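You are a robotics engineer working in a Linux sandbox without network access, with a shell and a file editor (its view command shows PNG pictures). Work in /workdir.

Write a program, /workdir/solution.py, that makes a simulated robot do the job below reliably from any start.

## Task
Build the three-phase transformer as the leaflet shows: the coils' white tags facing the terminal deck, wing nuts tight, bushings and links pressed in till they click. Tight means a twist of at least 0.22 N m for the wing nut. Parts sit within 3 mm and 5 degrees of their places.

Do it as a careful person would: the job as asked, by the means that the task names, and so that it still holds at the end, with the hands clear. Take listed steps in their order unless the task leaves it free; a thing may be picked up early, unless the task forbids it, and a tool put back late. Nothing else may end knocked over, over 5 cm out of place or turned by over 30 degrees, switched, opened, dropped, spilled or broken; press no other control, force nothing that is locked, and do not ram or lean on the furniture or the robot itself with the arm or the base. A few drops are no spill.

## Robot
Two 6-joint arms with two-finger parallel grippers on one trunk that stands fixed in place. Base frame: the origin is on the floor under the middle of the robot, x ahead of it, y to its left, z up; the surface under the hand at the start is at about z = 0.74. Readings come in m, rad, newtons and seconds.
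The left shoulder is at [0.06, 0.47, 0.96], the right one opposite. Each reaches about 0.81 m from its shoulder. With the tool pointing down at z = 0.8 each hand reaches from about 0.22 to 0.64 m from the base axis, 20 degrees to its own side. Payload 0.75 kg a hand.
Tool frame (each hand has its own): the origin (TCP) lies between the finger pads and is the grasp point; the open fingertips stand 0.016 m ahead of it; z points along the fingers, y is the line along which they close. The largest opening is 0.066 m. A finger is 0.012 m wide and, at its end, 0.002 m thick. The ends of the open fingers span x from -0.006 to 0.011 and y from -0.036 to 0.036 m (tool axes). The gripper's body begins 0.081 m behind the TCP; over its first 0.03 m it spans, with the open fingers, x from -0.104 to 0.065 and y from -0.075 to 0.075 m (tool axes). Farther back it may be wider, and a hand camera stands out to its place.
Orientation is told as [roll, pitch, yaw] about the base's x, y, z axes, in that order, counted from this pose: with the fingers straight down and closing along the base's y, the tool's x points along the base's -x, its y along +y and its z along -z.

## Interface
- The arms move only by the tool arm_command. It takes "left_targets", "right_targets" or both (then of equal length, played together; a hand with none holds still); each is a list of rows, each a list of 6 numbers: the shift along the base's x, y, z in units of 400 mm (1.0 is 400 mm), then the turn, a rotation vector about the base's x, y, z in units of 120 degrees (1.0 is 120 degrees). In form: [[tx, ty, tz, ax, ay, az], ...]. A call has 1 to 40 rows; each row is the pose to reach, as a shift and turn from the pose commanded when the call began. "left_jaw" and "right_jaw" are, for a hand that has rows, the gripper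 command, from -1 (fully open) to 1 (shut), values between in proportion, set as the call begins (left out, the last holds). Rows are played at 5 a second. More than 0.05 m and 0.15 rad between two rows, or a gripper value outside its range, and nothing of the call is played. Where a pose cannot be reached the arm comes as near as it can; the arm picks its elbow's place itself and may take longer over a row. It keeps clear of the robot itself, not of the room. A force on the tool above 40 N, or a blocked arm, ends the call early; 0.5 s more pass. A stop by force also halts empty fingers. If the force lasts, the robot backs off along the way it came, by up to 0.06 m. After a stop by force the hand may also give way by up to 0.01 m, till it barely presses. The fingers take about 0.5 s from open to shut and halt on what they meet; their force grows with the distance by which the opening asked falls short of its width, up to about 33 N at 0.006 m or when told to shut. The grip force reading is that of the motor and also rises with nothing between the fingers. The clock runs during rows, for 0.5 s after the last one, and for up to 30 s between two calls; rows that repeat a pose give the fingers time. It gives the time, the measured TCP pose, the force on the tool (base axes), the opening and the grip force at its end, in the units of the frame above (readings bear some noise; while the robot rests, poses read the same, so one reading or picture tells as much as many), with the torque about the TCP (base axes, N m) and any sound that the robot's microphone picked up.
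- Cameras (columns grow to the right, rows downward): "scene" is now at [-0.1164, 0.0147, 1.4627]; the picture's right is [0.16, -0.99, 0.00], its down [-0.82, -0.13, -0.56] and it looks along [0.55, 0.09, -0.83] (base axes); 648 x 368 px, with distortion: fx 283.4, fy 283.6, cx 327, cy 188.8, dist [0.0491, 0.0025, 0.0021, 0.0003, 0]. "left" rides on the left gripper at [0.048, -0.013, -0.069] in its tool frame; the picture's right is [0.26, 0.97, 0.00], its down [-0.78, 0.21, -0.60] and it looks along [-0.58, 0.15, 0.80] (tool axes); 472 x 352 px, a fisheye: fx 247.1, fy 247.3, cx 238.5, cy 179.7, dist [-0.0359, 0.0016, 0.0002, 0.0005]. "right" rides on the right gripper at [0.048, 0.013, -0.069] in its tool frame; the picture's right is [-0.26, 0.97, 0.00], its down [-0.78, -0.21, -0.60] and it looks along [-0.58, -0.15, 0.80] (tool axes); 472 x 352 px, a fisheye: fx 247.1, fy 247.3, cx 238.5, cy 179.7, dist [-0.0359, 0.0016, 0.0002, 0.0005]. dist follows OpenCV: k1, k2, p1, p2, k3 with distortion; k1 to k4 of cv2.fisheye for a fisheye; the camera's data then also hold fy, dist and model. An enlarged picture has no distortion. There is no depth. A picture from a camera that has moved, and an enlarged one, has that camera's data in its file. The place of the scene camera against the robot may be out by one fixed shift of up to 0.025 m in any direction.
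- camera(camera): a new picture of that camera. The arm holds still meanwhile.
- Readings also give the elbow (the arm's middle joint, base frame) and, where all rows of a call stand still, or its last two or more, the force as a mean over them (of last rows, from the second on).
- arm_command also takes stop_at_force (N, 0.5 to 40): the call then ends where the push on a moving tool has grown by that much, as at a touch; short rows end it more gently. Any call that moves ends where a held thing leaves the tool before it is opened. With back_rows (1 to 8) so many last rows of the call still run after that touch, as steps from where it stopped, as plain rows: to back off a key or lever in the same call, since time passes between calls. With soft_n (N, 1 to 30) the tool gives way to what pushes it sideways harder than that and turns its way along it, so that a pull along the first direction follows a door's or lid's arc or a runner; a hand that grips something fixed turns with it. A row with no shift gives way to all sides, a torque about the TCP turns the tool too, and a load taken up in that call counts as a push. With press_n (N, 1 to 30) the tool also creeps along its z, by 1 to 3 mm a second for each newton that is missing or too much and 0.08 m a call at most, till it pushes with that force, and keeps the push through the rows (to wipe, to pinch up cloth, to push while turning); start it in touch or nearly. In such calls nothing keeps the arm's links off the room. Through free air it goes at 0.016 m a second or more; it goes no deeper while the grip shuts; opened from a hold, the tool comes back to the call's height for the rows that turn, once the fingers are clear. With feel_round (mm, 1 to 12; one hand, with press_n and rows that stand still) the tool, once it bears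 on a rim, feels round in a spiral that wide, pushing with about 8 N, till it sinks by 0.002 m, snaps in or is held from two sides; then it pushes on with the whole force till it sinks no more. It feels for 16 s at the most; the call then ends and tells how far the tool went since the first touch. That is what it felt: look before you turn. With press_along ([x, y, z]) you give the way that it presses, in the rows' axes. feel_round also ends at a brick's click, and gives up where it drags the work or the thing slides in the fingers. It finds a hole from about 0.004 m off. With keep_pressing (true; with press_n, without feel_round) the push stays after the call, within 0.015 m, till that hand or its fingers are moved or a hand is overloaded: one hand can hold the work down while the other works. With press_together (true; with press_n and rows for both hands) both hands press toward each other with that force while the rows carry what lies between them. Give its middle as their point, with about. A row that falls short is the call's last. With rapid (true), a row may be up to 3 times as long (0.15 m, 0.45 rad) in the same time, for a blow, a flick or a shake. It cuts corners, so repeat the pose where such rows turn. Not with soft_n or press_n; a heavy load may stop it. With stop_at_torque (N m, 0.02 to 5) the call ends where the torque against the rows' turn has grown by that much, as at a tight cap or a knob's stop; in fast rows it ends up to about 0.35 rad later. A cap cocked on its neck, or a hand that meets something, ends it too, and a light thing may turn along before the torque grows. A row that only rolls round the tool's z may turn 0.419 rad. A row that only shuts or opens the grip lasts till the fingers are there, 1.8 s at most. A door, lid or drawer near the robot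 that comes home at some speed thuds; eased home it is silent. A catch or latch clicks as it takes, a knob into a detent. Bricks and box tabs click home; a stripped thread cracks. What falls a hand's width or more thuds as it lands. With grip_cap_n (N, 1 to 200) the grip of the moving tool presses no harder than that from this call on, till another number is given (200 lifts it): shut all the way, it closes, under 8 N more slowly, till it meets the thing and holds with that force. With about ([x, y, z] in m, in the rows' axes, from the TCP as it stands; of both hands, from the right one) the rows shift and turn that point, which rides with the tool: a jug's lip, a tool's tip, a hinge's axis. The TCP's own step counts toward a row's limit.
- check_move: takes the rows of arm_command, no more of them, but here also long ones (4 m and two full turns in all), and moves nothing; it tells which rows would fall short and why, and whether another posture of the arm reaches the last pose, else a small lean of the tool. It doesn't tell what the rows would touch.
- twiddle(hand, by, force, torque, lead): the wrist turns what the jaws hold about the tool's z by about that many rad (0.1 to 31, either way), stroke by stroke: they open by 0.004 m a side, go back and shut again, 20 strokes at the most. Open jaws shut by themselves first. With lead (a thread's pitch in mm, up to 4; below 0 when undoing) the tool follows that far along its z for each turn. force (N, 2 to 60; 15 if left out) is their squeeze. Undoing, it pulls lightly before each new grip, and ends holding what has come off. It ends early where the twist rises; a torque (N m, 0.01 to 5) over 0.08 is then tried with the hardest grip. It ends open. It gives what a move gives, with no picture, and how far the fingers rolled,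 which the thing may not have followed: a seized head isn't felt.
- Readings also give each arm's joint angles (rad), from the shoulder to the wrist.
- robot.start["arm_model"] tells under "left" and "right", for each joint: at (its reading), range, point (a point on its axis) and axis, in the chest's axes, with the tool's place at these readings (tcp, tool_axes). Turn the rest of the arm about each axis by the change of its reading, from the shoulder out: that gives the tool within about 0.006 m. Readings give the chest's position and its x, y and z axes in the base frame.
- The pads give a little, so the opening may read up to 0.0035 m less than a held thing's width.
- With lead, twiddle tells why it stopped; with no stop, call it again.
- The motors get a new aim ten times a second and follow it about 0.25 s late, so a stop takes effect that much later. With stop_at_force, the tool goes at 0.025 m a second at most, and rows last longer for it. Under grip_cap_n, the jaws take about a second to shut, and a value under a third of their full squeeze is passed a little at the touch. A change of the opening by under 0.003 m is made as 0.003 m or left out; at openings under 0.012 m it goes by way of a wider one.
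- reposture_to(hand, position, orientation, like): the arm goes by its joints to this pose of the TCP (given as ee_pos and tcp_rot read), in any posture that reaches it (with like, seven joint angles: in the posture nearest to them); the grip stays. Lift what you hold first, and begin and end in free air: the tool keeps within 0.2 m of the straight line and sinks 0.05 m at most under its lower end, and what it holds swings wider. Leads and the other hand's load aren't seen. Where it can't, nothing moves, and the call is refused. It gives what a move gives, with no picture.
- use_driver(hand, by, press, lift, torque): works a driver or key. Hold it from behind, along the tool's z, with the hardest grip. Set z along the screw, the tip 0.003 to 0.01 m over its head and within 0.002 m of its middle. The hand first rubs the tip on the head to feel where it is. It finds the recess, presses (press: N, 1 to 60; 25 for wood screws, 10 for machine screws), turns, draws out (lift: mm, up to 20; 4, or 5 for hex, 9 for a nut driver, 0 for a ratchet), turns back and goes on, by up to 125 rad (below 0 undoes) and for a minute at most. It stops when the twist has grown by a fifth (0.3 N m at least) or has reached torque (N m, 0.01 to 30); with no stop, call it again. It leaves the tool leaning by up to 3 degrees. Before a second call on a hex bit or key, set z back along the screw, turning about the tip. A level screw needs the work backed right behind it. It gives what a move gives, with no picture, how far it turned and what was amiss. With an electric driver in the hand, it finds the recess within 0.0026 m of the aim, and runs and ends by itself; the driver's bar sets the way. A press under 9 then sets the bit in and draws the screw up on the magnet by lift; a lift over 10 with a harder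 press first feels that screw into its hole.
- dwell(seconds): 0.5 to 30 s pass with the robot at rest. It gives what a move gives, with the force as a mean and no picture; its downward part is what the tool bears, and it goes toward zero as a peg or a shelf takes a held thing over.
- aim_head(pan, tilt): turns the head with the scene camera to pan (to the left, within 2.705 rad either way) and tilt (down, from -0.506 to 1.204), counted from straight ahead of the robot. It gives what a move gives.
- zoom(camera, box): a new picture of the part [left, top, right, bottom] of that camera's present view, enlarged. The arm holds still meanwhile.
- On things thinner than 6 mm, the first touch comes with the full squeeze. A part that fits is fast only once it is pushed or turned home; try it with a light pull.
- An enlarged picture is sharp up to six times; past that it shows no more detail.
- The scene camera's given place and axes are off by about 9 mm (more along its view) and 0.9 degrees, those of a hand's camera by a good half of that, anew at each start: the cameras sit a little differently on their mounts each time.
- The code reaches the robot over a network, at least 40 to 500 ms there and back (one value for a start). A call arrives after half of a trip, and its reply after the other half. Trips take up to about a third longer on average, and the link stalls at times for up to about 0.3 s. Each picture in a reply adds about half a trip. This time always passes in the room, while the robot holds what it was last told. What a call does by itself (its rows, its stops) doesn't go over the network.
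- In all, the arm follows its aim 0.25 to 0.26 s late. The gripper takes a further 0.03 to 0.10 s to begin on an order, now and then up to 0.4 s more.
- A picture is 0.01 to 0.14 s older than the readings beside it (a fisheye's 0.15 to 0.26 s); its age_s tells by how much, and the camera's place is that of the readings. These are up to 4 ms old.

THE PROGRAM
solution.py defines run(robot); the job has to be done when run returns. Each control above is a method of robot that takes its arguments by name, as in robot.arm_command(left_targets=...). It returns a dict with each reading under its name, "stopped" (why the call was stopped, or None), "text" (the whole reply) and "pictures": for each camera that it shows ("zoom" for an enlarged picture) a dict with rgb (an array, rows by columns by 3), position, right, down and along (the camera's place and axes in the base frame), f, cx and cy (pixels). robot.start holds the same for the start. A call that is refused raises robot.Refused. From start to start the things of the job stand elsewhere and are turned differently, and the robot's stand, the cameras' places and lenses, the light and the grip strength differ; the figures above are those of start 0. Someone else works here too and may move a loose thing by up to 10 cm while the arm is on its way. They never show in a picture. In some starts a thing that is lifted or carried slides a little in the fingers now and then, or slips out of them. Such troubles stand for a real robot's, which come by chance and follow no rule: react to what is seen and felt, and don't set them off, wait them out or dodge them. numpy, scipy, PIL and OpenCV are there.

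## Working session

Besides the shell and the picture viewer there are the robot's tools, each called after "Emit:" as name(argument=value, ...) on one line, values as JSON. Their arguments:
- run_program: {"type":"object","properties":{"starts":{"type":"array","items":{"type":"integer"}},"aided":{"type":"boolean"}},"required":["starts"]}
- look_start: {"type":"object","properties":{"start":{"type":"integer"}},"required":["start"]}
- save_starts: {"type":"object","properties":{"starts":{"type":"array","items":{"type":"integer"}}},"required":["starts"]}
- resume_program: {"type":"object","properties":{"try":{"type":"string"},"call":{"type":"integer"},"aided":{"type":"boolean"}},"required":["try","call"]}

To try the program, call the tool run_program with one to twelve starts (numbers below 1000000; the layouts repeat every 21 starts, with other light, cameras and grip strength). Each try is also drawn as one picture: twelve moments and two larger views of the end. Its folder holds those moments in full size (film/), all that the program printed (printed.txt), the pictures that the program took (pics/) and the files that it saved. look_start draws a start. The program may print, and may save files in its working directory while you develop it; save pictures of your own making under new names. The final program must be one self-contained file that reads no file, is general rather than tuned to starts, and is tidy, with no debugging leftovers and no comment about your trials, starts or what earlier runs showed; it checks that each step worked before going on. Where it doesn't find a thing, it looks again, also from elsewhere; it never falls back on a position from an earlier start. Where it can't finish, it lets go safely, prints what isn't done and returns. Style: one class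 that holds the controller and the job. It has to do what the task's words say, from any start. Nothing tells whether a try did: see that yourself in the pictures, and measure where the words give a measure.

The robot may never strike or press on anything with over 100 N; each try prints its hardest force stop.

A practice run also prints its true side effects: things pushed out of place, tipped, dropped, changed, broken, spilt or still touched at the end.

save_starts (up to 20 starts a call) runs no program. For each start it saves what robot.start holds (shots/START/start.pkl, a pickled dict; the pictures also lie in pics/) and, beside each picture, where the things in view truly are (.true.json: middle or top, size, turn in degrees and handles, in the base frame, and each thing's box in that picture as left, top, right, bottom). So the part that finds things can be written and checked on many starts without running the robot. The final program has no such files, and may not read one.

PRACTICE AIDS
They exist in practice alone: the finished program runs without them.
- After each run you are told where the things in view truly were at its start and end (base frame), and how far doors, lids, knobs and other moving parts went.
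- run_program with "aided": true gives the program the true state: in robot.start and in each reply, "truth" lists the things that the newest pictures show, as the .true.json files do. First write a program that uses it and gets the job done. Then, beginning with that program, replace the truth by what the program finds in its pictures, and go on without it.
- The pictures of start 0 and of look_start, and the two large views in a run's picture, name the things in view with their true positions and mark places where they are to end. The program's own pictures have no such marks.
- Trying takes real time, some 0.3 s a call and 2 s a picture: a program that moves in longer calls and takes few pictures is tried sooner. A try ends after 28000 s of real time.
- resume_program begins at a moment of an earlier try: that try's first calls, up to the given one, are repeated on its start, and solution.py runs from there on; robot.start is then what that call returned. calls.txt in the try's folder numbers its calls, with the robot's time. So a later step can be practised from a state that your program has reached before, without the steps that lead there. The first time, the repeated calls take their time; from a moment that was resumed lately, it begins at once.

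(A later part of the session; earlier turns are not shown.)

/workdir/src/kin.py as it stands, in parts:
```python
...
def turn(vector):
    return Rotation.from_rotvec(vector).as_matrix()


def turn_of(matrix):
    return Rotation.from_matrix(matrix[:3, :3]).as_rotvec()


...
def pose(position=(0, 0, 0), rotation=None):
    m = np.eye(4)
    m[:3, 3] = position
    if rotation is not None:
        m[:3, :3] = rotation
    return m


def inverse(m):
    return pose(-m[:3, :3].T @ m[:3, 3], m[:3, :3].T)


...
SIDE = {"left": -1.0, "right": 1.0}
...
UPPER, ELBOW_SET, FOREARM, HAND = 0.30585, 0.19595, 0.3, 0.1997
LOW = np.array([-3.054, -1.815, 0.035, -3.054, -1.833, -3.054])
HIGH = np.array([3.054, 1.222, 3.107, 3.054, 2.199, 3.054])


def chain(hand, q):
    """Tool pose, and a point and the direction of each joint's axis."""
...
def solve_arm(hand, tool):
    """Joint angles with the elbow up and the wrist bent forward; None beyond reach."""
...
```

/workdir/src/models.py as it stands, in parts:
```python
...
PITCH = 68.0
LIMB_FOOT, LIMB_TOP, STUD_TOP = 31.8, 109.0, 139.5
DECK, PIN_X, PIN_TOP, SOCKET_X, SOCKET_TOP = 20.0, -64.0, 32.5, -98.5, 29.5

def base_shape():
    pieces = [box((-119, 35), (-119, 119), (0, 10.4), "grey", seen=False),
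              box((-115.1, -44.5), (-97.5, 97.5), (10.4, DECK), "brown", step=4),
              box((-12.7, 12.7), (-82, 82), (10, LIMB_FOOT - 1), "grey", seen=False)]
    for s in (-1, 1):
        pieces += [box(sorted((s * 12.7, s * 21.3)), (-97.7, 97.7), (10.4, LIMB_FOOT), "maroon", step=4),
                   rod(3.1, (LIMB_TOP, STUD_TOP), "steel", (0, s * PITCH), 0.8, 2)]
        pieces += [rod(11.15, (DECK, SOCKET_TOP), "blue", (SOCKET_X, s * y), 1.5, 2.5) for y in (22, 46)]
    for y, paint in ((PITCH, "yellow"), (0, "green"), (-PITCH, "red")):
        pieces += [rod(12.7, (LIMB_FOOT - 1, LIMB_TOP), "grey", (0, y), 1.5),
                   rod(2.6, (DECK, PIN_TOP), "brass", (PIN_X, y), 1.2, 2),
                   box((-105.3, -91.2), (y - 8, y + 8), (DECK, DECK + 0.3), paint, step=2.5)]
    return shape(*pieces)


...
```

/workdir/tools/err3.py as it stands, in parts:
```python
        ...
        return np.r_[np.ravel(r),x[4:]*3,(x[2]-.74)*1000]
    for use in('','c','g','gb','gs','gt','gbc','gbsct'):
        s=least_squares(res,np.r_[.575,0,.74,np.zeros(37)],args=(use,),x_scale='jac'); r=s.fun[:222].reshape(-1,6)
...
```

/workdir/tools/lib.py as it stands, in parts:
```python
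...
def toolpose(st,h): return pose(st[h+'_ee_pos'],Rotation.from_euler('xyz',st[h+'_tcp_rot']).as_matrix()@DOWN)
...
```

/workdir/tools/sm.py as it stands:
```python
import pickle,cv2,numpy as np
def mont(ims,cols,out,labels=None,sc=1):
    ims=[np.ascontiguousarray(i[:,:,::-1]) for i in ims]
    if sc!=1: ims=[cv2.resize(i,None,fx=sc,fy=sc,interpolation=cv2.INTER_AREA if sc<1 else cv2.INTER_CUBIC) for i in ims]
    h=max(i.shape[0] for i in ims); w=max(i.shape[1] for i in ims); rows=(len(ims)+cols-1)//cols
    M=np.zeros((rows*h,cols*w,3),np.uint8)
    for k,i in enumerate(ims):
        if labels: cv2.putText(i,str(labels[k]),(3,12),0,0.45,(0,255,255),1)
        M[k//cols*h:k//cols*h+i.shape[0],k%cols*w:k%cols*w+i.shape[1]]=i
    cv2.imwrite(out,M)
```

Emit:
run_program(starts=[0,1,2,3,4,5,6,7,8,9])

```text
start 0: the program ran to its end; ended at 9 s after 13 calls; force stops 0; side effects: none; picture: runs/008_start0/film.png
truly, at the start (base frame, m): end ring middle [0.421, 0.236, 0.745], turned 22.0 degrees; inner coil middle [0.503, 0.188, 0.772], turned 63.0 degrees; yellow outer coil middle [0.601, 0.123, 0.768], turned -165.0 degrees; end ring middle [0.351, 0.111, 0.745], turned 70.0 degrees; inner coil middle [0.625, 0.268, 0.772], turned 170.0 degrees; green outer coil middle [0.544, 0.402, 0.768], turned -27.0 degrees; end ring middle [0.505, 0.278, 0.745], turned -84.0 degrees; inner coil middle [0.452, 0.415, 0.772], turned -179.0 degrees; red outer coil middle [0.641, -0.012, 0.768], turned 44.0 degrees; top yoke middle [0.526, -0.48, 0.75], turned 83.0 degrees; plug-in bushing middle [0.629, -0.204, 0.753], turned -85.0 degrees; plug-in bushing middle [0.537, -0.317, 0.753], turned 82.0 degrees; plug-in bushing middle [0.37, -0.125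, 0.753], turned 18.0 degrees; wing nut middle [0.623, -0.274, 0.748], turned -82.0 degrees; star link middle [0.598, -0.411, 0.747], turned -17.0 degrees; wing nut middle [0.362, -0.442, 0.748], turned -126.0 degrees
truly, at the end (base frame, m): end ring middle [0.421, 0.236, 0.745], turned 22.0 degrees; inner coil middle [0.503, 0.188, 0.772], turned 63.0 degrees; yellow outer coil middle [0.601, 0.123, 0.768], turned -165.0 degrees; end ring middle [0.351, 0.111, 0.745], turned 70.0 degrees; inner coil middle [0.625, 0.268, 0.772], turned 170.0 degrees; green outer coil middle [0.544, 0.402, 0.768], turned -27.0 degrees; end ring middle [0.505, 0.278, 0.745], turned -84.0 degrees; inner coil middle [0.452, 0.415, 0.772], turned -179.0 degrees; red outer coil middle [0.641, -0.012, 0.768], turned 44.0 degrees; top yoke middle [0.526, -0.48, 0.75], turned 83.0 degrees; plug-in bushing middle [0.629, -0.204, 0.753], turned -85.0 degrees; plug-in bushing middle [0.537, -0.317, 0.753], turned 82.0 degrees; plug-in bushing middle [0.37, -0.125, 0.753], turned 18.0 degrees; wing nut middle [0.623, -0.274, 0.748], turned -82.0 degrees; star link middle [0.598, -0.411, 0.747], turned -17.0 degrees; wing nut middle [0.362, -0.442, 0.748], turned -126.0 degrees

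start 1: the program ran to its end; ended at 11 s after 13 calls; force stops 0; side effects: none; picture: runs/008_start1/film.png
truly, at the start (base frame, m): end ring middle [0.534, 0.268, 0.745], turned -31.0 degrees; inner coil middle [0.569, -0.359, 0.772], turned -69.0 degrees; yellow outer coil middle [0.664, 0.177, 0.768], turned -170.0 degrees; end ring middle [0.551, 0.032, 0.745], turned -59.0 degrees; inner coil middle [0.313, 0.018, 0.772], turned 87.0 degrees; green outer coil middle [0.572, 0.16, 0.768], turned 177.0 degrees; end ring middle [0.426, 0.27, 0.745], turned -109.0 degrees; inner coil middle [0.636, 0.009, 0.772], turned 13.0 degrees; red outer coil middle [0.449, 0.015, 0.768], turned -149.0 degrees; top yoke middle [0.578, -0.495, 0.75], turned -128.0 degrees; plug-in bushing middle [0.336, -0.358, 0.753], turned 45.0 degrees; plug-in bushing middle [0.47, -0.37, 0.753], turned 168.0 degrees; plug-in bushing middle [0.352, -0.46, 0.753], turned 69.0 degrees; wing nut middle [0.293, -0.142, 0.748], turned -51.0 degrees; star link middle [0.42, -0.612, 0.747], turned -121.0 degrees; wing nut middle [0.638, -0.331, 0.748], turned -96.0 degrees
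truly, at the end (base frame, m): end ring middle [0.534, 0.268, 0.745], turned -31.0 degrees; inner coil middle [0.569, -0.359, 0.772], turned -69.0 degrees; yellow outer coil middle [0.664, 0.177, 0.768], turned -170.0 degrees; end ring middle [0.551, 0.032, 0.745], turned -59.0 degrees; inner coil middle [0.313, 0.018, 0.772], turned 87.0 degrees; green outer coil middle [0.572, 0.16, 0.768], turned 177.0 degrees; end ring middle [0.426, 0.27, 0.745], turned -109.0 degrees; inner coil middle [0.636, 0.009, 0.772], turned 13.0 degrees; red outer coil middle [0.449, 0.015, 0.768], turned -149.0 degrees; top yoke middle [0.578, -0.495, 0.75], turned -128.0 degrees; plug-in bushing middle [0.336, -0.358, 0.753], turned 45.0 degrees; plug-in bushing middle [0.47, -0.37, 0.753], turned 168.0 degrees; plug-in bushing middle [0.352, -0.46, 0.753], turned 69.0 degrees; wing nut middle [0.293, -0.142, 0.748], turned -51.0 degrees; star link middle [0.42, -0.612, 0.747], turned -121.0 degrees; wing nut middle [0.638, -0.331, 0.748], turned -96.0 degrees

start 2: the program ran to its end; ended at 7 s after 13 calls; force stops 0; side effects: none; picture: runs/008_start2/film.png
truly, at the start (base frame, m): end ring middle [0.254, 0.412, 0.745], turned 14.0 degrees; inner coil middle [0.513, 0.624, 0.772], turned 136.0 degrees; yellow outer coil middle [0.762, 0.409, 0.768], turned -120.0 degrees; end ring middle [0.31, 0.283, 0.745], turned 43.0 degrees; inner coil middle [0.405, 0.143, 0.772], turned 143.0 degrees; green outer coil middle [0.59, 0.442, 0.768], turned 127.0 degrees; end ring middle [0.362, 0.513, 0.745], turned -23.0 degrees; inner coil middle [0.554, 0.556, 0.772], turned -4.0 degrees; red outer coil middle [0.493, 0.304, 0.768], turned 40.0 degrees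; top yoke middle [0.633, -0.092, 0.75], turned -98.0 degrees; plug-in bushing middle [0.318, 0.204, 0.753], turned -167.0 degrees; plug-in bushing middle [0.583, -0.348, 0.753], turned -163.0 degrees; plug-in bushing middle [0.286, -0.21, 0.753], turned -140.0 degrees; wing nut middle [0.441, -0.036, 0.748], turned 96.0 degrees; star link middle [0.375, -0.221, 0.747], turned -137.0 degrees; wing nut middle [0.533, -0.133, 0.748], turned -43.0 degrees
truly, at the end (base frame, m): end ring middle [0.254, 0.412, 0.745], turned 14.0 degrees; inner coil middle [0.513, 0.624, 0.772], turned 136.0 degrees; yellow outer coil middle [0.762, 0.409, 0.768], turned -120.0 degrees; end ring middle [0.31, 0.283, 0.745], turned 43.0 degrees; inner coil middle [0.405, 0.143, 0.772], turned 143.0 degrees; green outer coil middle [0.59, 0.442, 0.768], turned 127.0 degrees; end ring middle [0.362, 0.513, 0.745], turned -23.0 degrees; inner coil middle [0.554, 0.556, 0.772], turned -4.0 degrees; red outer coil middle [0.493, 0.304, 0.768], turned 40.0 degrees; top yoke middle [0.633, -0.092, 0.75], turned -98.0 degrees; plug-in bushing middle [0.318, 0.204, 0.753], turned -167.0 degrees; plug-in bushing middle [0.583, -0.348, 0.753], turned -163.0 degrees; plug-in bushing middle [0.286, -0.21, 0.753], turned -140.0 degrees; wing nut middle [0.441, -0.036, 0.748], turned 96.0 degrees; star link middle [0.375, -0.221, 0.747], turned -137.0 degrees; wing nut middle [0.533, -0.133, 0.748], turned -43.0 degrees

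start 3: the program ran to its end; ended at 8 s after 13 calls; force stops 0; side effects: none; picture: runs/008_start3/film.png
truly, at the start (base frame, m): end ring middle [0.374, 0.116, 0.745], turned 35.0 degrees; inner coil middle [0.67, 0.032, 0.772], turned 35.0 degrees; yellow outer coil middle [0.677, 0.157, 0.768], turned -71.0 degrees; end ring middle [0.538, 0.371, 0.745], turned 15.0 degrees; inner coil middle [0.461, -0.136, 0.772], turned 9.0 degrees; green outer coil middle [0.666, 0.345, 0.768], turned -114.0 degrees; end ring middle [0.441, 0.218, 0.745], turned 153.0 degrees; inner coil middle [0.506, 0.082, 0.772], turned 7.0 degrees; red outer coil middle [0.533, 0.195, 0.768], turned -109.0 degrees; top yoke middle [0.623, -0.464, 0.75], turned 10.0 degrees; plug-in bushing middle [0.42, -0.387, 0.753], turned 173.0 degrees; plug-in bushing middle [0.585, -0.554, 0.753], turned -85.0 degrees; plug-in bushing middle [0.671, -0.32, 0.753], turned 30.0 degrees; wing nut middle [0.369, -0.474, 0.748], turned -99.0 degrees; star link middle [0.536, -0.309, 0.747], turned -12.0 degrees; wing nut middle [0.423, -0.058, 0.748], turned -144.0 degrees
truly, at the end (base frame, m): end ring middle [0.374, 0.116, 0.745], turned 35.0 degrees; inner coil middle [0.67, 0.032, 0.772], turned 35.0 degrees; yellow outer coil middle [0.677, 0.157, 0.768], turned -71.0 degrees; end ring middle [0.538, 0.371, 0.745], turned 15.0 degrees; inner coil middle [0.461, -0.136, 0.772], turned 9.0 degrees; green outer coil middle [0.666, 0.345, 0.768], turned -114.0 degrees; end ring middle [0.441, 0.218, 0.745], turned 153.0 degrees; inner coil middle [0.506, 0.082, 0.772], turned 7.0 degrees; red outer coil middle [0.533, 0.195, 0.768], turned -109.0 degrees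; top yoke middle [0.623, -0.464, 0.75], turned 10.0 degrees; plug-in bushing middle [0.42, -0.387, 0.753], turned 173.0 degrees; plug-in bushing middle [0.585, -0.554, 0.753], turned -85.0 degrees; plug-in bushing middle [0.671, -0.32, 0.753], turned 30.0 degrees; wing nut middle [0.369, -0.474, 0.748], turned -99.0 degrees; star link middle [0.536, -0.309, 0.747], turned -12.0 degrees; wing nut middle [0.423, -0.058, 0.748], turned -144.0 degrees

start 4: the program ran to its end; ended at 13 s after 13 calls; force stops 0; side effects: none; picture: runs/008_start4/film.png
truly, at the start (base frame, m): end ring middle [0.44, 0.094, 0.745], turned -150.0 degrees; inner coil middle [0.453, -0.081, 0.772], turned 79.0 degrees; yellow outer coil middle [0.673, 0.218, 0.768], turned -146.0 degrees; end ring middle [0.315, 0.119, 0.745], turned 127.0 degrees; inner coil middle [0.452, 0.333, 0.772], turned -89.0 degrees; green outer coil middle [0.588, 0.452, 0.768], turned -163.0 degrees; end ring middle [0.571, 0.243, 0.745], turned -138.0 degrees; inner coil middle [0.528, 0.146, 0.772], turned -151.0 degrees; red outer coil middle [0.447, -0.003, 0.768], turned 103.0 degrees; top yoke middle [0.694, -0.216, 0.75], turned 100.0 degrees; plug-in bushing middle [0.527, -0.257, 0.753], turned 136.0 degrees; plug-in bushing middle [0.547, -0.499, 0.753], turned 86.0 degrees; plug-in bushing middle [0.475, -0.181, 0.753], turned -65.0 degrees; wing nut middle [0.615, -0.324, 0.748], turned -141.0 degrees; star link middle [0.458, -0.438, 0.747], turned 19.0 degrees; wing nut middle [0.403, -0.307, 0.748], turned 117.0 degrees
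truly, at the end (base frame, m): end ring middle [0.44, 0.094, 0.745], turned -150.0 degrees; inner coil middle [0.453, -0.081, 0.772], turned 79.0 degrees; yellow outer coil middle [0.673, 0.218, 0.768], turned -146.0 degrees; end ring middle [0.315, 0.119, 0.745], turned 127.0 degrees; inner coil middle [0.452, 0.333, 0.772], turned -89.0 degrees; green outer coil middle [0.588, 0.452, 0.768], turned -163.0 degrees; end ring middle [0.571, 0.243, 0.745], turned -138.0 degrees; inner coil middle [0.528, 0.146, 0.772], turned -151.0 degrees; red outer coil middle [0.447, -0.003, 0.768], turned 103.0 degrees; top yoke middle [0.694, -0.216, 0.75], turned 100.0 degrees; plug-in bushing middle [0.527, -0.257, 0.753], turned 136.0 degrees; plug-in bushing middle [0.547, -0.499, 0.753], turned 86.0 degrees; plug-in bushing middle [0.475, -0.181, 0.753], turned -65.0 degrees; wing nut middle [0.615, -0.324, 0.748], turned -141.0 degrees; star link middle [0.458, -0.438, 0.747], turned 19.0 degrees; wing nut middle [0.403, -0.307, 0.748], turned 117.0 degrees

start 5: the program ran to its end; ended at 11 s after 13 calls; force stops 0; side effects: none; picture: runs/008_start5/film.png
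truly, at the start (base frame, m): end ring middle [0.299, 0.331, 0.745], turned 130.0 degrees; inner coil middle [0.422, 0.01, 0.772], turned 5.0 degrees; yellow outer coil middle [0.71, 0.253, 0.768], turned 18.0 degrees; end ring middle [0.587, 0.267, 0.745], turned -119.0 degrees; inner coil middle [0.576, 0.16, 0.772], turned 54.0 degrees; green outer coil middle [0.462, 0.163, 0.768], turned -140.0 degrees; end ring middle [0.524, 0.457, 0.745], turned -20.0 degrees; inner coil middle [0.693, 0.356, 0.772], turned -63.0 degrees; red outer coil middle [0.354, -0.015, 0.768], turned 84.0 degrees; top yoke middle [0.281, -0.473, 0.75], turned 46.0 degrees; plug-in bushing middle [0.427, -0.09, 0.753], turned 56.0 degrees; plug-in bushing middle [0.412, -0.21, 0.753], turned -149.0 degrees; plug-in bushing middle [0.325, -0.125, 0.753], turned 119.0 degrees; wing nut middle [0.539, -0.415, 0.748], turned -152.0 degrees; star link middle [0.607, -0.278, 0.747], turned -109.0 degrees; wing nut middle [0.509, -0.209, 0.748], turned -34.0 degrees
truly, at the end (base frame, m): end ring middle [0.299, 0.331, 0.745], turned 130.0 degrees; inner coil middle [0.422, 0.01, 0.772], turned 5.0 degrees; yellow outer coil middle [0.71, 0.253, 0.768], turned 18.0 degrees; end ring middle [0.587, 0.267, 0.745], turned -119.0 degrees; inner coil middle [0.576, 0.16, 0.772], turned 54.0 degrees; green outer coil middle [0.462, 0.163, 0.768], turned -140.0 degrees; end ring middle [0.524, 0.457, 0.745], turned -20.0 degrees; inner coil middle [0.693, 0.356, 0.772], turned -63.0 degrees; red outer coil middle [0.354, -0.015, 0.768], turned 84.0 degrees; top yoke middle [0.281, -0.473, 0.75], turned 46.0 degrees; plug-in bushing middle [0.427, -0.09, 0.753], turned 56.0 degrees; plug-in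 bushing middle [0.412, -0.21, 0.753], turned -149.0 degrees; plug-in bushing middle [0.325, -0.125, 0.753], turned 119.0 degrees; wing nut middle [0.539, -0.415, 0.748], turned -152.0 degrees; star link middle [0.607, -0.278, 0.747], turned -109.0 degrees; wing nut middle [0.509, -0.209, 0.748], turned -34.0 degrees

start 6: the program ran to its end; ended at 8 s after 13 calls; force stops 0; side effects: none; picture: runs/008_start6/film.png
truly, at the start (base frame, m): end ring middle [0.486, 0.285, 0.745], turned -78.0 degrees; inner coil middle [0.446, 0.203, 0.772], turned -80.0 degrees; yellow outer coil middle [0.58, 0.331, 0.768], turned 9.0 degrees; end ring middle [0.351, 0.214, 0.745], turned -120.0 degrees; inner coil middle [0.686, 0.483, 0.772], turned -142.0 degrees; green outer coil middle [0.769, 0.315, 0.768], turned -158.0 degrees; end ring middle [0.223, 0.289, 0.745], turned -96.0 degrees; inner coil middle [0.473, 0.432, 0.772], turned 119.0 degrees; red outer coil middle [0.368, -0.024, 0.768], turned 92.0 degrees; top yoke middle [0.644, -0.144, 0.75], turned 95.0 degrees; plug-in bushing middle [0.615, 0.179, 0.753], turned 176.0 degrees; plug-in bushing middle [0.511, -0.241, 0.753], turned -117.0 degrees; plug-in bushing middle [0.501, -0.156, 0.753], turned 104.0 degrees; wing nut middle [0.369, 0.056, 0.748], turned 142.0 degrees; star link middle [0.364, -0.237, 0.747], turned -14.0 degrees; wing nut middle [0.669, -0.27, 0.748], turned -26.0 degrees
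truly, at the end (base frame, m): end ring middle [0.486, 0.285, 0.745], turned -78.0 degrees; inner coil middle [0.446, 0.203, 0.772], turned -80.0 degrees; yellow outer coil middle [0.58, 0.331, 0.768], turned 9.0 degrees; end ring middle [0.351, 0.214, 0.745], turned -120.0 degrees; inner coil middle [0.686, 0.483, 0.772], turned -142.0 degrees; green outer coil middle [0.769, 0.315, 0.768], turned -158.0 degrees; end ring middle [0.223, 0.289, 0.745], turned -96.0 degrees; inner coil middle [0.473, 0.432, 0.772], turned 119.0 degrees; red outer coil middle [0.368, -0.024, 0.768], turned 92.0 degrees; top yoke middle [0.644, -0.144, 0.75], turned 95.0 degrees; plug-in bushing middle [0.615, 0.179, 0.753], turned 176.0 degrees; plug-in bushing middle [0.511, -0.241, 0.753], turned -117.0 degrees; plug-in bushing middle [0.501, -0.156, 0.753], turned 104.0 degrees; wing nut middle [0.369, 0.056, 0.748], turned 142.0 degrees; star link middle [0.364, -0.237, 0.747], turned -14.0 degrees; wing nut middle [0.669, -0.27, 0.748], turned -26.0 degrees

start 7: the program ran to its end; ended at 13 s after 13 calls; force stops 0; side effects: none; picture: runs/008_start7/film.png
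truly, at the start (base frame, m): end ring middle [0.376, -0.064, 0.745], turned 6.0 degrees; inner coil middle [0.602, 0.239, 0.772], turned -8.0 degrees; yellow outer coil middle [0.446, 0.156, 0.768], turned -38.0 degrees; end ring middle [0.497, 0.277, 0.745], turned -51.0 degrees; inner coil middle [0.522, 0.174, 0.772], turned -4.0 degrees; green outer coil middle [0.614, 0.394, 0.768], turned 24.0 degrees; end ring middle [0.32, 0.355, 0.745], turned -88.0 degrees; inner coil middle [0.354, 0.186, 0.772], turned -96.0 degrees; red outer coil middle [0.601, 0.126, 0.768], turned 52.0 degrees; top yoke middle [0.688, -0.394, 0.75], turned 70.0 degrees; plug-in bushing middle [0.604, -0.263, 0.753], turned 3.0 degrees; plug-in bushing middle [0.461, -0.258, 0.753], turned 47.0 degrees; plug-in bushing middle [0.296, -0.334, 0.753], turned -147.0 degrees; wing nut middle [0.334, 0.043, 0.748], turned -21.0 degrees; star link middle [0.549, -0.474, 0.747], turned -116.0 degrees; wing nut middle [0.398, -0.22, 0.748], turned -106.0 degrees
truly, at the end (base frame, m): end ring middle [0.376, -0.064, 0.745], turned 6.0 degrees; inner coil middle [0.602, 0.239, 0.772], turned -8.0 degrees; yellow outer coil middle [0.446, 0.156, 0.768], turned -38.0 degrees; end ring middle [0.497, 0.277, 0.745], turned -51.0 degrees; inner coil middle [0.522, 0.174, 0.772], turned -4.0 degrees; green outer coil middle [0.614, 0.394, 0.768], turned 24.0 degrees; end ring middle [0.32, 0.355, 0.745], turned -88.0 degrees; inner coil middle [0.354, 0.186, 0.772], turned -96.0 degrees; red outer coil middle [0.601, 0.126, 0.768], turned 52.0 degrees; top yoke middle [0.688, -0.394, 0.75], turned 70.0 degrees; plug-in bushing middle [0.604, -0.263, 0.753], turned 3.0 degrees; plug-in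 bushing middle [0.461, -0.258, 0.753], turned 47.0 degrees; plug-in bushing middle [0.296, -0.334, 0.753], turned -147.0 degrees; wing nut middle [0.334, 0.043, 0.748], turned -21.0 degrees; star link middle [0.549, -0.474, 0.747], turned -116.0 degrees; wing nut middle [0.398, -0.22, 0.748], turned -106.0 degrees

start 8: the program ran to its end; ended at 7 s after 13 calls; force stops 0; side effects: none; picture: runs/008_start8/film.png
truly, at the start (base frame, m): end ring middle [0.531, 0.27, 0.745], turned -25.0 degrees; inner coil middle [0.602, 0.36, 0.772], turned -166.0 degrees; yellow outer coil middle [0.393, 0.134, 0.768], turned 34.0 degrees; end ring middle [0.634, 0.166, 0.745], turned -54.0 degrees; inner coil middle [0.342, 0.288, 0.772], turned 168.0 degrees; green outer coil middle [0.739, 0.407, 0.768], turned -174.0 degrees; end ring middle [0.283, 0.378, 0.745], turned 90.0 degrees; inner coil middle [0.384, 0.217, 0.772], turned 30.0 degrees; red outer coil middle [0.637, 0.274, 0.768], turned -115.0 degrees; top yoke middle [0.731, -0.291, 0.75], turned 123.0 degrees; plug-in bushing middle [0.598, -0.333, 0.753], turned 25.0 degrees; plug-in bushing middle [0.382, -0.004, 0.753], turned -149.0 degrees; plug-in bushing middle [0.613, -0.403, 0.753], turned -141.0 degrees; wing nut middle [0.512, -0.159, 0.748], turned -91.0 degrees; star link middle [0.629, -0.055, 0.747], turned 73.0 degrees; wing nut middle [0.456, -0.231, 0.748], turned 122.0 degrees
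truly, at the end (base frame, m): end ring middle [0.531, 0.27, 0.745], turned -25.0 degrees; inner coil middle [0.602, 0.36, 0.772], turned -166.0 degrees; yellow outer coil middle [0.393, 0.134, 0.768], turned 34.0 degrees; end ring middle [0.634, 0.166, 0.745], turned -54.0 degrees; inner coil middle [0.342, 0.288, 0.772], turned 168.0 degrees; green outer coil middle [0.739, 0.407, 0.768], turned -174.0 degrees; end ring middle [0.283, 0.378, 0.745], turned 90.0 degrees; inner coil middle [0.384, 0.217, 0.772], turned 30.0 degrees; red outer coil middle [0.637, 0.274, 0.768], turned -115.0 degrees; top yoke middle [0.731, -0.291, 0.75], turned 123.0 degrees; plug-in bushing middle [0.598, -0.333, 0.753], turned 25.0 degrees; plug-in bushing middle [0.382, -0.004, 0.753], turned -149.0 degrees; plug-in bushing middle [0.613, -0.403, 0.753], turned -141.0 degrees; wing nut middle [0.512, -0.159, 0.748], turned -91.0 degrees; wing nut middle [0.456, -0.231, 0.748], turned 122.0 degrees; star link middle [0.311, -0.305, 0.747], turned -103.0 degrees

start 9: the program ran to its end; ended at 11 s after 13 calls; force stops 0; side effects: none; picture: runs/008_start9/film.png
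truly, at the start (base frame, m): end ring middle [0.477, 0.222, 0.745], turned 46.0 degrees; inner coil middle [0.484, -0.151, 0.772], turned 170.0 degrees; yellow outer coil middle [0.641, 0.289, 0.768], turned -57.0 degrees; end ring middle [0.367, 0.252, 0.745], turned 74.0 degrees; inner coil middle [0.593, 0.474, 0.772], turned -163.0 degrees; green outer coil middle [0.674, 0.448, 0.768], turned 47.0 degrees; end ring middle [0.357, 0.361, 0.745], turned 17.0 degrees; inner coil middle [0.388, 0.169, 0.772], turned -79.0 degrees; red outer coil middle [0.526, 0.324, 0.768], turned -120.0 degrees; top yoke middle [0.692, -0.338, 0.75], turned -1.0 degrees; plug-in bushing middle [0.368, -0.014, 0.753], turned -174.0 degrees; plug-in bushing middle [0.55, -0.386, 0.753], turned 3.0 degrees; plug-in bushing middle [0.681, -0.28, 0.753], turned -87.0 degrees; wing nut middle [0.375, 0.099, 0.748], turned 72.0 degrees; star link middle [0.31, -0.379, 0.747], turned 167.0 degrees; wing nut middle [0.511, -0.232, 0.748], turned 174.0 degrees
truly, at the end (base frame, m): end ring middle [0.477, 0.222, 0.745], turned 46.0 degrees; inner coil middle [0.484, -0.151, 0.772], turned 170.0 degrees; yellow outer coil middle [0.641, 0.289, 0.768], turned -57.0 degrees; end ring middle [0.367, 0.252, 0.745], turned 74.0 degrees; inner coil middle [0.593, 0.474, 0.772], turned -163.0 degrees; green outer coil middle [0.674, 0.448, 0.768], turned 47.0 degrees; end ring middle [0.357, 0.361, 0.745], turned 17.0 degrees; inner coil middle [0.388, 0.169, 0.772], turned -79.0 degrees; red outer coil middle [0.526, 0.324, 0.768], turned -120.0 degrees; top yoke middle [0.692, -0.338, 0.75], turned -1.0 degrees; plug-in bushing middle [0.368, -0.014, 0.753], turned -174.0 degrees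; plug-in bushing middle [0.55, -0.386, 0.753], turned 3.0 degrees; plug-in bushing middle [0.681, -0.28, 0.753], turned -87.0 degrees; wing nut middle [0.375, 0.099, 0.748], turned 72.0 degrees; star link middle [0.31, -0.379, 0.747], turned 167.0 degrees; wing nut middle [0.511, -0.232, 0.748], turned 174.0 degrees
```

```bash
cd /workdir; ls -d runs/008*; ls -l --time-style=full-iso runs/008*/shots.pkl
```

```text
runs/008_start0
runs/008_start1
runs/008_start2
runs/008_start3
runs/008_start4
runs/008_start5
runs/008_start6
runs/008_start7
runs/008_start8
runs/008_start9
-rw-r--r-- 1 agent agent 7842424 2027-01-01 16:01:28.312039654 +0000 runs/008_start0/shots.pkl
-rw-r--r-- 1 agent agent 7842424 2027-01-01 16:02:04.781446727 +0000 runs/008_start1/shots.pkl
-rw-r--r-- 1 agent agent 7842424 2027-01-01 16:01:44.243039618 +0000 runs/008_start2/shots.pkl
-rw-r--r-- 1 agent agent 7842424 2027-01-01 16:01:26.163478702 +0000 runs/008_start3/shots.pkl
-rw-r--r-- 1 agent agent 7842424 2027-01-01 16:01:24.119038656 +0000 runs/008_start4/shots.pkl
-rw-r--r-- 1 agent agent 7842424 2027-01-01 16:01:44.407039625 +0000 runs/008_start5/shots.pkl
-rw-r--r-- 1 agent agent 7842424 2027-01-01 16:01:59.728443118 +0000 runs/008_start6/shots.pkl
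-rw-r--r-- 1 agent agent 7842424 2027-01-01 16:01:48.865424771 +0000 runs/008_start7/shots.pkl
-rw-r--r-- 1 agent agent 7842424 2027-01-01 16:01:25.283038711 +0000 runs/008_start8/shots.pkl
-rw-r--r-- 1 agent agent 7842424 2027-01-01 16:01:48.475039820 +0000 runs/008_start9/shots.pkl
```

```bash
cd /workdir
cd tools && python - <<'E'
from lib import *
ims=[]
for st in (0,5):
    S=pickle.load(open(f'/workdir/runs/008_start{st}/shots.pkl','rb'))
    ims+=[S[i]['pic']['rgb'] for i in (0,6,7,8,2,4)]
    print([round(s['pic']['f']) for s in S],[s['pic']['rgb'].shape for s in S][:3])
mont(ims,3,'/workdir/v/a.png',sc=0.8)
E
```

```text
[283, 897, 917, 914, 892, 1222, 1271, 1270, 1220, 404, 404] [(368, 648, 3), (372, 648, 3), (372, 648, 3)]
[230, 894, 916, 916, 895, 1220, 1271, 1271, 1221, 404, 404] [(368, 648, 3), (372, 648, 3), (372, 648, 3)]
```

View /workdir/v/a.png

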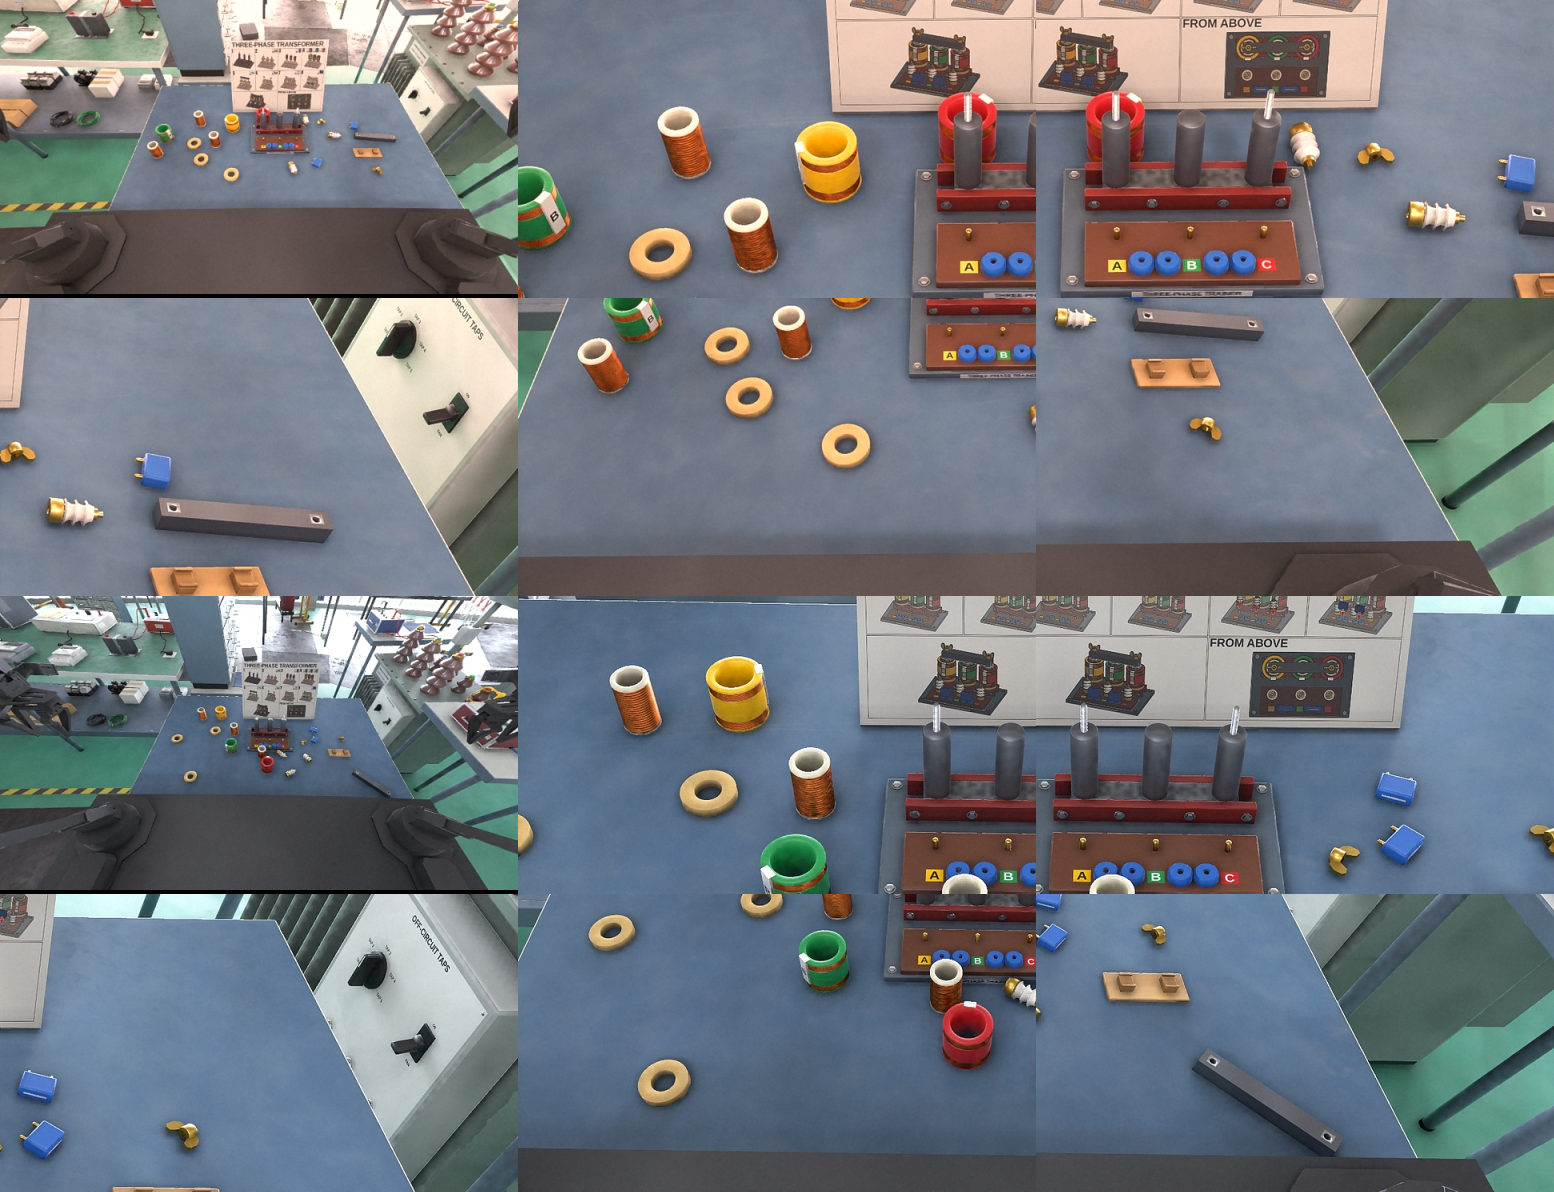

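```bash
cd /workdir && sed -e "s/for use in('','c','g','gb','gs','gt','gbc','gbsct')/for use in('','g','c','gc')/" -e "s/if use in('','gb'): print.*/print(np.degrees(s.x[4:10]).round(1),'c',(s.x[10:13]*1000).round(1),np.degrees(s.x[13:16]).round(2),'g',(s.x[16:22]*1000).round(1),end='')/" tools/err3.py > tools/err3b.py && python tools/err3b.py
```

```text
0 left        rms mm [0.59 0.56 0.68] deg [0.14 0.25 0.11] [-0.   0.2 -0.1  0.8 -0.3 -6.1] c [0. 0. 0.] [0. 0. 0.] g [0. 0. 0. 0. 0. 0.]
0 left g      rms mm [0.56 0.59 0.68] deg [0.13 0.24 0.11] [-0.   0.2 -0.   0.8 -0.2 -6.1] c [-0.  0.  0.] [ 0. -0. -0.] g [-0.   0.1 -0.7 -8.1 -9.8  0. ]
0 left c      rms mm [0.44 0.44 0.54] deg [0.09 0.12 0.09] [-0.   0.2 -0.   0.7 -0.1 -3.2] c [1.  0.8 0.2] [ 0.48 -0.1   3.17] g [0. 0. 0. 0. 0. 0.]
0 left gc     rms mm [0.43 0.42 0.51] deg [0.1  0.12 0.09] [-0.  -0.1  0.2  0.6 -0.1 -3.2] c [1.  0.8 0.2] [ 0.49 -0.11  3.18] g [ 0.   0.5 -0.7  1.9 -0.6  0. ]
0 right        rms mm [0.55 0.74 0.77] deg [0.23 0.25 0.09] [ 0.1  0.5 -0.8 -0.6  2.6 -1.5] c [0. 0. 0.] [0. 0. 0.] g [0. 0. 0. 0. 0. 0.]
0 right g      rms mm [0.58 0.73 0.72] deg [0.23 0.24 0.1 ] [ 0.   1.  -1.4 -0.6  2.5 -1.5] c [-0. -0. -0.] [-0. -0.  0.] g [ 0.  -0.9  2.  -6.6 -0.4  0. ]
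0 right c      rms mm [0.5  0.47 0.72] deg [0.19 0.18 0.1 ] [ 0.   0.6 -0.9 -0.7  2.7 -0.7] c [0.9 0.1 1.2] [-0.2  -0.31 -0.74] g [0. 0. 0. 0. 0. 0.]
0 right gc     rms mm [0.5  0.49 0.72] deg [0.17 0.17 0.1 ] [ 0.   1.  -1.1 -0.7  2.7 -0.7] c [0.8 0.1 1.6] [-0.2  -0.34 -0.74] g [ 0.  -0.7  0.7  7.   7.4  0. ]
6 left        rms mm [0.54 0.59 0.55] deg [0.14 0.14 0.11] [ 0.   0.3 -0.1 -1.1 -2.4 -1.9] c [0. 0. 0.] [0. 0. 0.] g [0. 0. 0. 0. 0. 0.]
6 left g      rms mm [0.53 0.6  0.57] deg [0.14 0.13 0.11] [ 0.   0.4  0.1 -1.1 -2.3 -1.9] c [ 0. -0. -0.] [0. 0. 0.] g [-0.  -0.1 -1.7 -3.2  5.6  0. ]
6 left c      rms mm [0.41 0.49 0.54] deg [0.14 0.14 0.11] [ 0.   0.2  0.  -1.  -2.4 -0.9] c [0.9 0.3 0.5] [-0.05 -0.02  0.94] g [0. 0. 0. 0. 0. 0.]
6 left gc     rms mm [0.4  0.49 0.55] deg [0.14 0.13 0.11] [ 0.   0.2  0.3 -1.  -2.4 -0.9] c [0.8 0.3 0.7] [-0.04 -0.01  0.94] g [ 0.   0.1 -1.7 -1.3  6.9  0. ]
6 right        rms mm [0.46 0.75 0.65] deg [0.17 0.16 0.12] [ 0.   0.7 -0.8 -1.1 -2.   0.5] c [0. 0. 0.] [0. 0. 0.] g [0. 0. 0. 0. 0. 0.]
6 right g      rms mm [0.45 0.75 0.67] deg [0.17 0.14 0.13] [ 0.   0.9 -0.9 -1.1 -2.   0.5] c [ 0. -0. -0.] [-0.  0.  0.] g [-0.  -0.2  0.  -8.6 -3.4  0. ]
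6 right c      rms mm [0.38 0.55 0.59] deg [0.13 0.13 0.11] [ 0.   0.7 -0.6 -1.  -2.   0.4] c [0.7 0.3 0.7] [ 0.16 -0.36  0.36] g [0. 0. 0. 0. 0. 0.]
6 right gc     rms mm [0.37 0.55 0.59] deg [0.13 0.13 0.11] [ 0.   0.8 -0.8 -1.  -2.   0.4] c [0.6 0.3 0.6] [ 0.17 -0.36  0.36] g [ 0.  -0.3  0.6 -0.9 -2.9  0. ]
```

```bash
cd /workdir && python - <<'E'
import re
s=open('src/models.py').read()
s=s.replace('''LIMB_FOOT, LIMB_TOP, STUD_TOP = 31.8, 109.0, 139.5
DECK, PIN_X, PIN_TOP, SOCKET_X, SOCKET_TOP = 20.0, -64.0, 32.5, -98.5, 29.5''','''LIMB_FOOT, LIMB_TOP, STUD_TOP = 32.0, 110.0, 140.5
DECK, PIN_X, PIN_TOP, SOCKET_X, SOCKET_TOP = 20.0, -64.2, 33.2, -98.2, 29.5''')
s=s.replace('box((-115.1, -44.5)','box((-114.8, -44.4)').replace('sorted((s * 12.7, s * 21.3))','sorted((s * 12.5, s * 21.4))').replace('rod(3.1, (LIMB_TOP','rod(3, (LIMB_TOP').replace('rod(11.15,','rod(10.85,').replace('for y in (22, 46)]','for y in (22, 46.1)]').replace('rod(12.7, (LIMB_FOOT','rod(12.75, (LIMB_FOOT').replace('rod(2.6, (DECK','rod(2.5, (DECK').replace('(-105.3, -91.2)','(-104.9, -90.8)')
open('src/models.py','w').write(s)
s=open('src/kin.py').read()
s+='''

def jacobian(hand, q, point=None):
    tool, points, axes = chain(hand, q)
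    return np.vstack([np.cross(axes, (tool[:3, 3] if point is None else point) - points).T, axes.T])


def droop(hand, q):
    """How far the arm's own weight bends each soft joint."""
    tool, points, axes = chain(hand, q)
    weights = [(points[2], 2, 4.0), (points[3], 3, 4.5), (points[3] + 0.08 * tool[:3, 2], 6, 5.0)]
    torque = sum((np.cross(at - points, -weight * Z) * axes).sum(1) * (np.arange(6) < bearers)
                 for at, bearers, weight in weights)
    return torque / STIFFNESS


def comfort(hand, tool, slack=0.0):
    """Joint angles for a pose and how awkward they are; (None, inf) too near a limit or a singular posture."""
    q = solve_arm(hand, tool)
    if q is None:
        return None, np.inf
    bend, room = q[2] - ELBOW_SET, min((q - LOW).min(), (HIGH - q).min())
    if bend < 0.24 - slack or q[4] < 0.25 - slack or room < 0.15 - slack:
        return None, np.inf
    return q, 3 * max(0.6 - bend, 0) + 2 * max(0.5 - q[4], 0) + 2 * max(0.4 - room, 0) + 0.1 * q[3] ** 2


def between(first, last, share):
    """The pose that share of the way from first to last."""
    return pose(first[:3, 3] + share * (last - first)[:3, 3],
                turn(share * turn_of(last[:3, :3] @ first[:3, :3].T)) @ first[:3, :3])


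def joint_steps(hand, first, last, stride=0.028, swing=0.11):
    """Joint angles on the straight way between two postures, so close that the tool makes short steps."""
    rates = [jacobian(hand, first + share * (last - first)) @ (last - first) for share in (0, 0.25, 0.5, 0.75, 1)]
    count = int(max(max(np.linalg.norm(r[:3]) / stride, np.linalg.norm(r[3:]) / swing) for r in rates)) + 1
    return [first + (last - first) * (i + 1) / count for i in range(count)]
'''
s=s.replace('''HIGH = np.array([3.054, 1.222, 3.107, 3.054, 2.199, 3.054])
''','''HIGH = np.array([3.054, 1.222, 3.107, 3.054, 2.199, 3.054])
STIFFNESS = np.array([43.0, 265.0, 227.0, 78.0, 37.0, 10.4])
PLAY = np.array([1.5, 15.5, 4.5, 3.0, 3.0, 3.0]) * 1e-3
''')
open('src/kin.py','w').write(s)
E
cat > tools/fr5.py <<'E'
from lib import *
from scipy.optimize import least_squares
D=[]
for st in (0,6):
  log=pickle.load(open(f'/workdir/runs/006_start{st}/log.pkl','rb'))
  s0=pickle.load(open(f'/workdir/shots/{st}/start.pkl','rb'))
  for h in SIDE:
    C=toolpose(s0,h); Cs=[];Q=[]
    for l in log:
        a=l['args']; r=l['reply']
        if l['name']=='arm_command' and h+'_targets' in a:
            row=np.array(a[h+'_targets'][-1]); C=pose(C[:3,3]+row[:3]*0.4,turn(row[3:]*np.radians(120))@C[:3,:3])
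            Cs.append(C); Q.append(solve_arm(h,toolpose(r,h)))
    Q=np.array(Q); dQ=np.diff(Q,axis=0,prepend=[solve_arm(h,toolpose(s0,h))]); G=np.array([droop(h,q) for q in Q]); idx=[i for i in [0]+list(range(3,40))+[len(Q)-1] if np.abs(dQ[i,1:3]).min()>0.04]
    D.append((h,Cs,Q,np.tanh(dQ/0.01),G,idx)); print(len(idx),'droop at start',droop(h,solve_arm(h,toolpose(s0,h)))*1000,G[10]*1000)
def res(x):
    r=[]
    for k,(h,Cs,Q,SG,G,idx) in enumerate(D):
        c=x[18+6*k:24+6*k]
        for i in idx:
            qc=Q[i]+(x[:6]+x[12:18]*G[i])*SG[i]-x[6:12]*G[i]
            T=chain(h,qc)[0]; C=pose(Cs[i][:3,3]+c[:3],Cs[i][:3,:3]@turn(c[3:6]))
            r.append(np.r_[(C-T)[:3,3]*1000,turn_of(C@inverse(T))*200])
    return np.r_[np.ravel(r),x*0.3]
s=least_squares(res,np.zeros(42),x_scale='jac'); print(s.fun[:-42].reshape(-1,6).std(0),'play',s.x[:6]*1000,'droop',s.x[6:12],'loadplay',s.x[12:18]); print(s.x[18:].reshape(4,6)*1000)
E
cd tools; python fr5.py
```

```text
27 droop at start [ 0.    18.164 12.438 -0.009 -0.161  0.   ] [ 0.    20.83  11.914  2.046  0.986 -0.   ]
35 droop at start [ 0.    14.341 12.436  0.006 -0.131 -0.   ] [ 0.    22.357 12.712 -1.236  2.435 -0.   ]
34 droop at start [ 0.    17.357 12.52   0.002 -0.162 -0.   ] [ 0.    16.219 11.732  0.77   3.64  -0.   ]
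33 droop at start [ 0.    16.766 12.477 -0.005 -0.176  0.   ] [ 0.    24.715 12.466  2.053  0.94   0.   ]
[1.019 1.136 0.909 0.513 0.498 0.564] play [0.368 3.883 0.55  2.503 2.468 3.542] droop [0.    1.025 0.53  2.048 0.653 0.   ] loadplay [ 0.     0.505  0.439 -0.282  0.16   0.   ]
[[ -0.987   0.481   8.039  18.036 -11.153   0.479]
 [ -0.629  -0.51    5.723 -12.446 -10.238  -1.183]
 [ -0.229  -0.385   7.884  16.255 -12.7     0.823]
 [  0.016   0.72    7.202 -15.944 -14.148  -1.639]]
```

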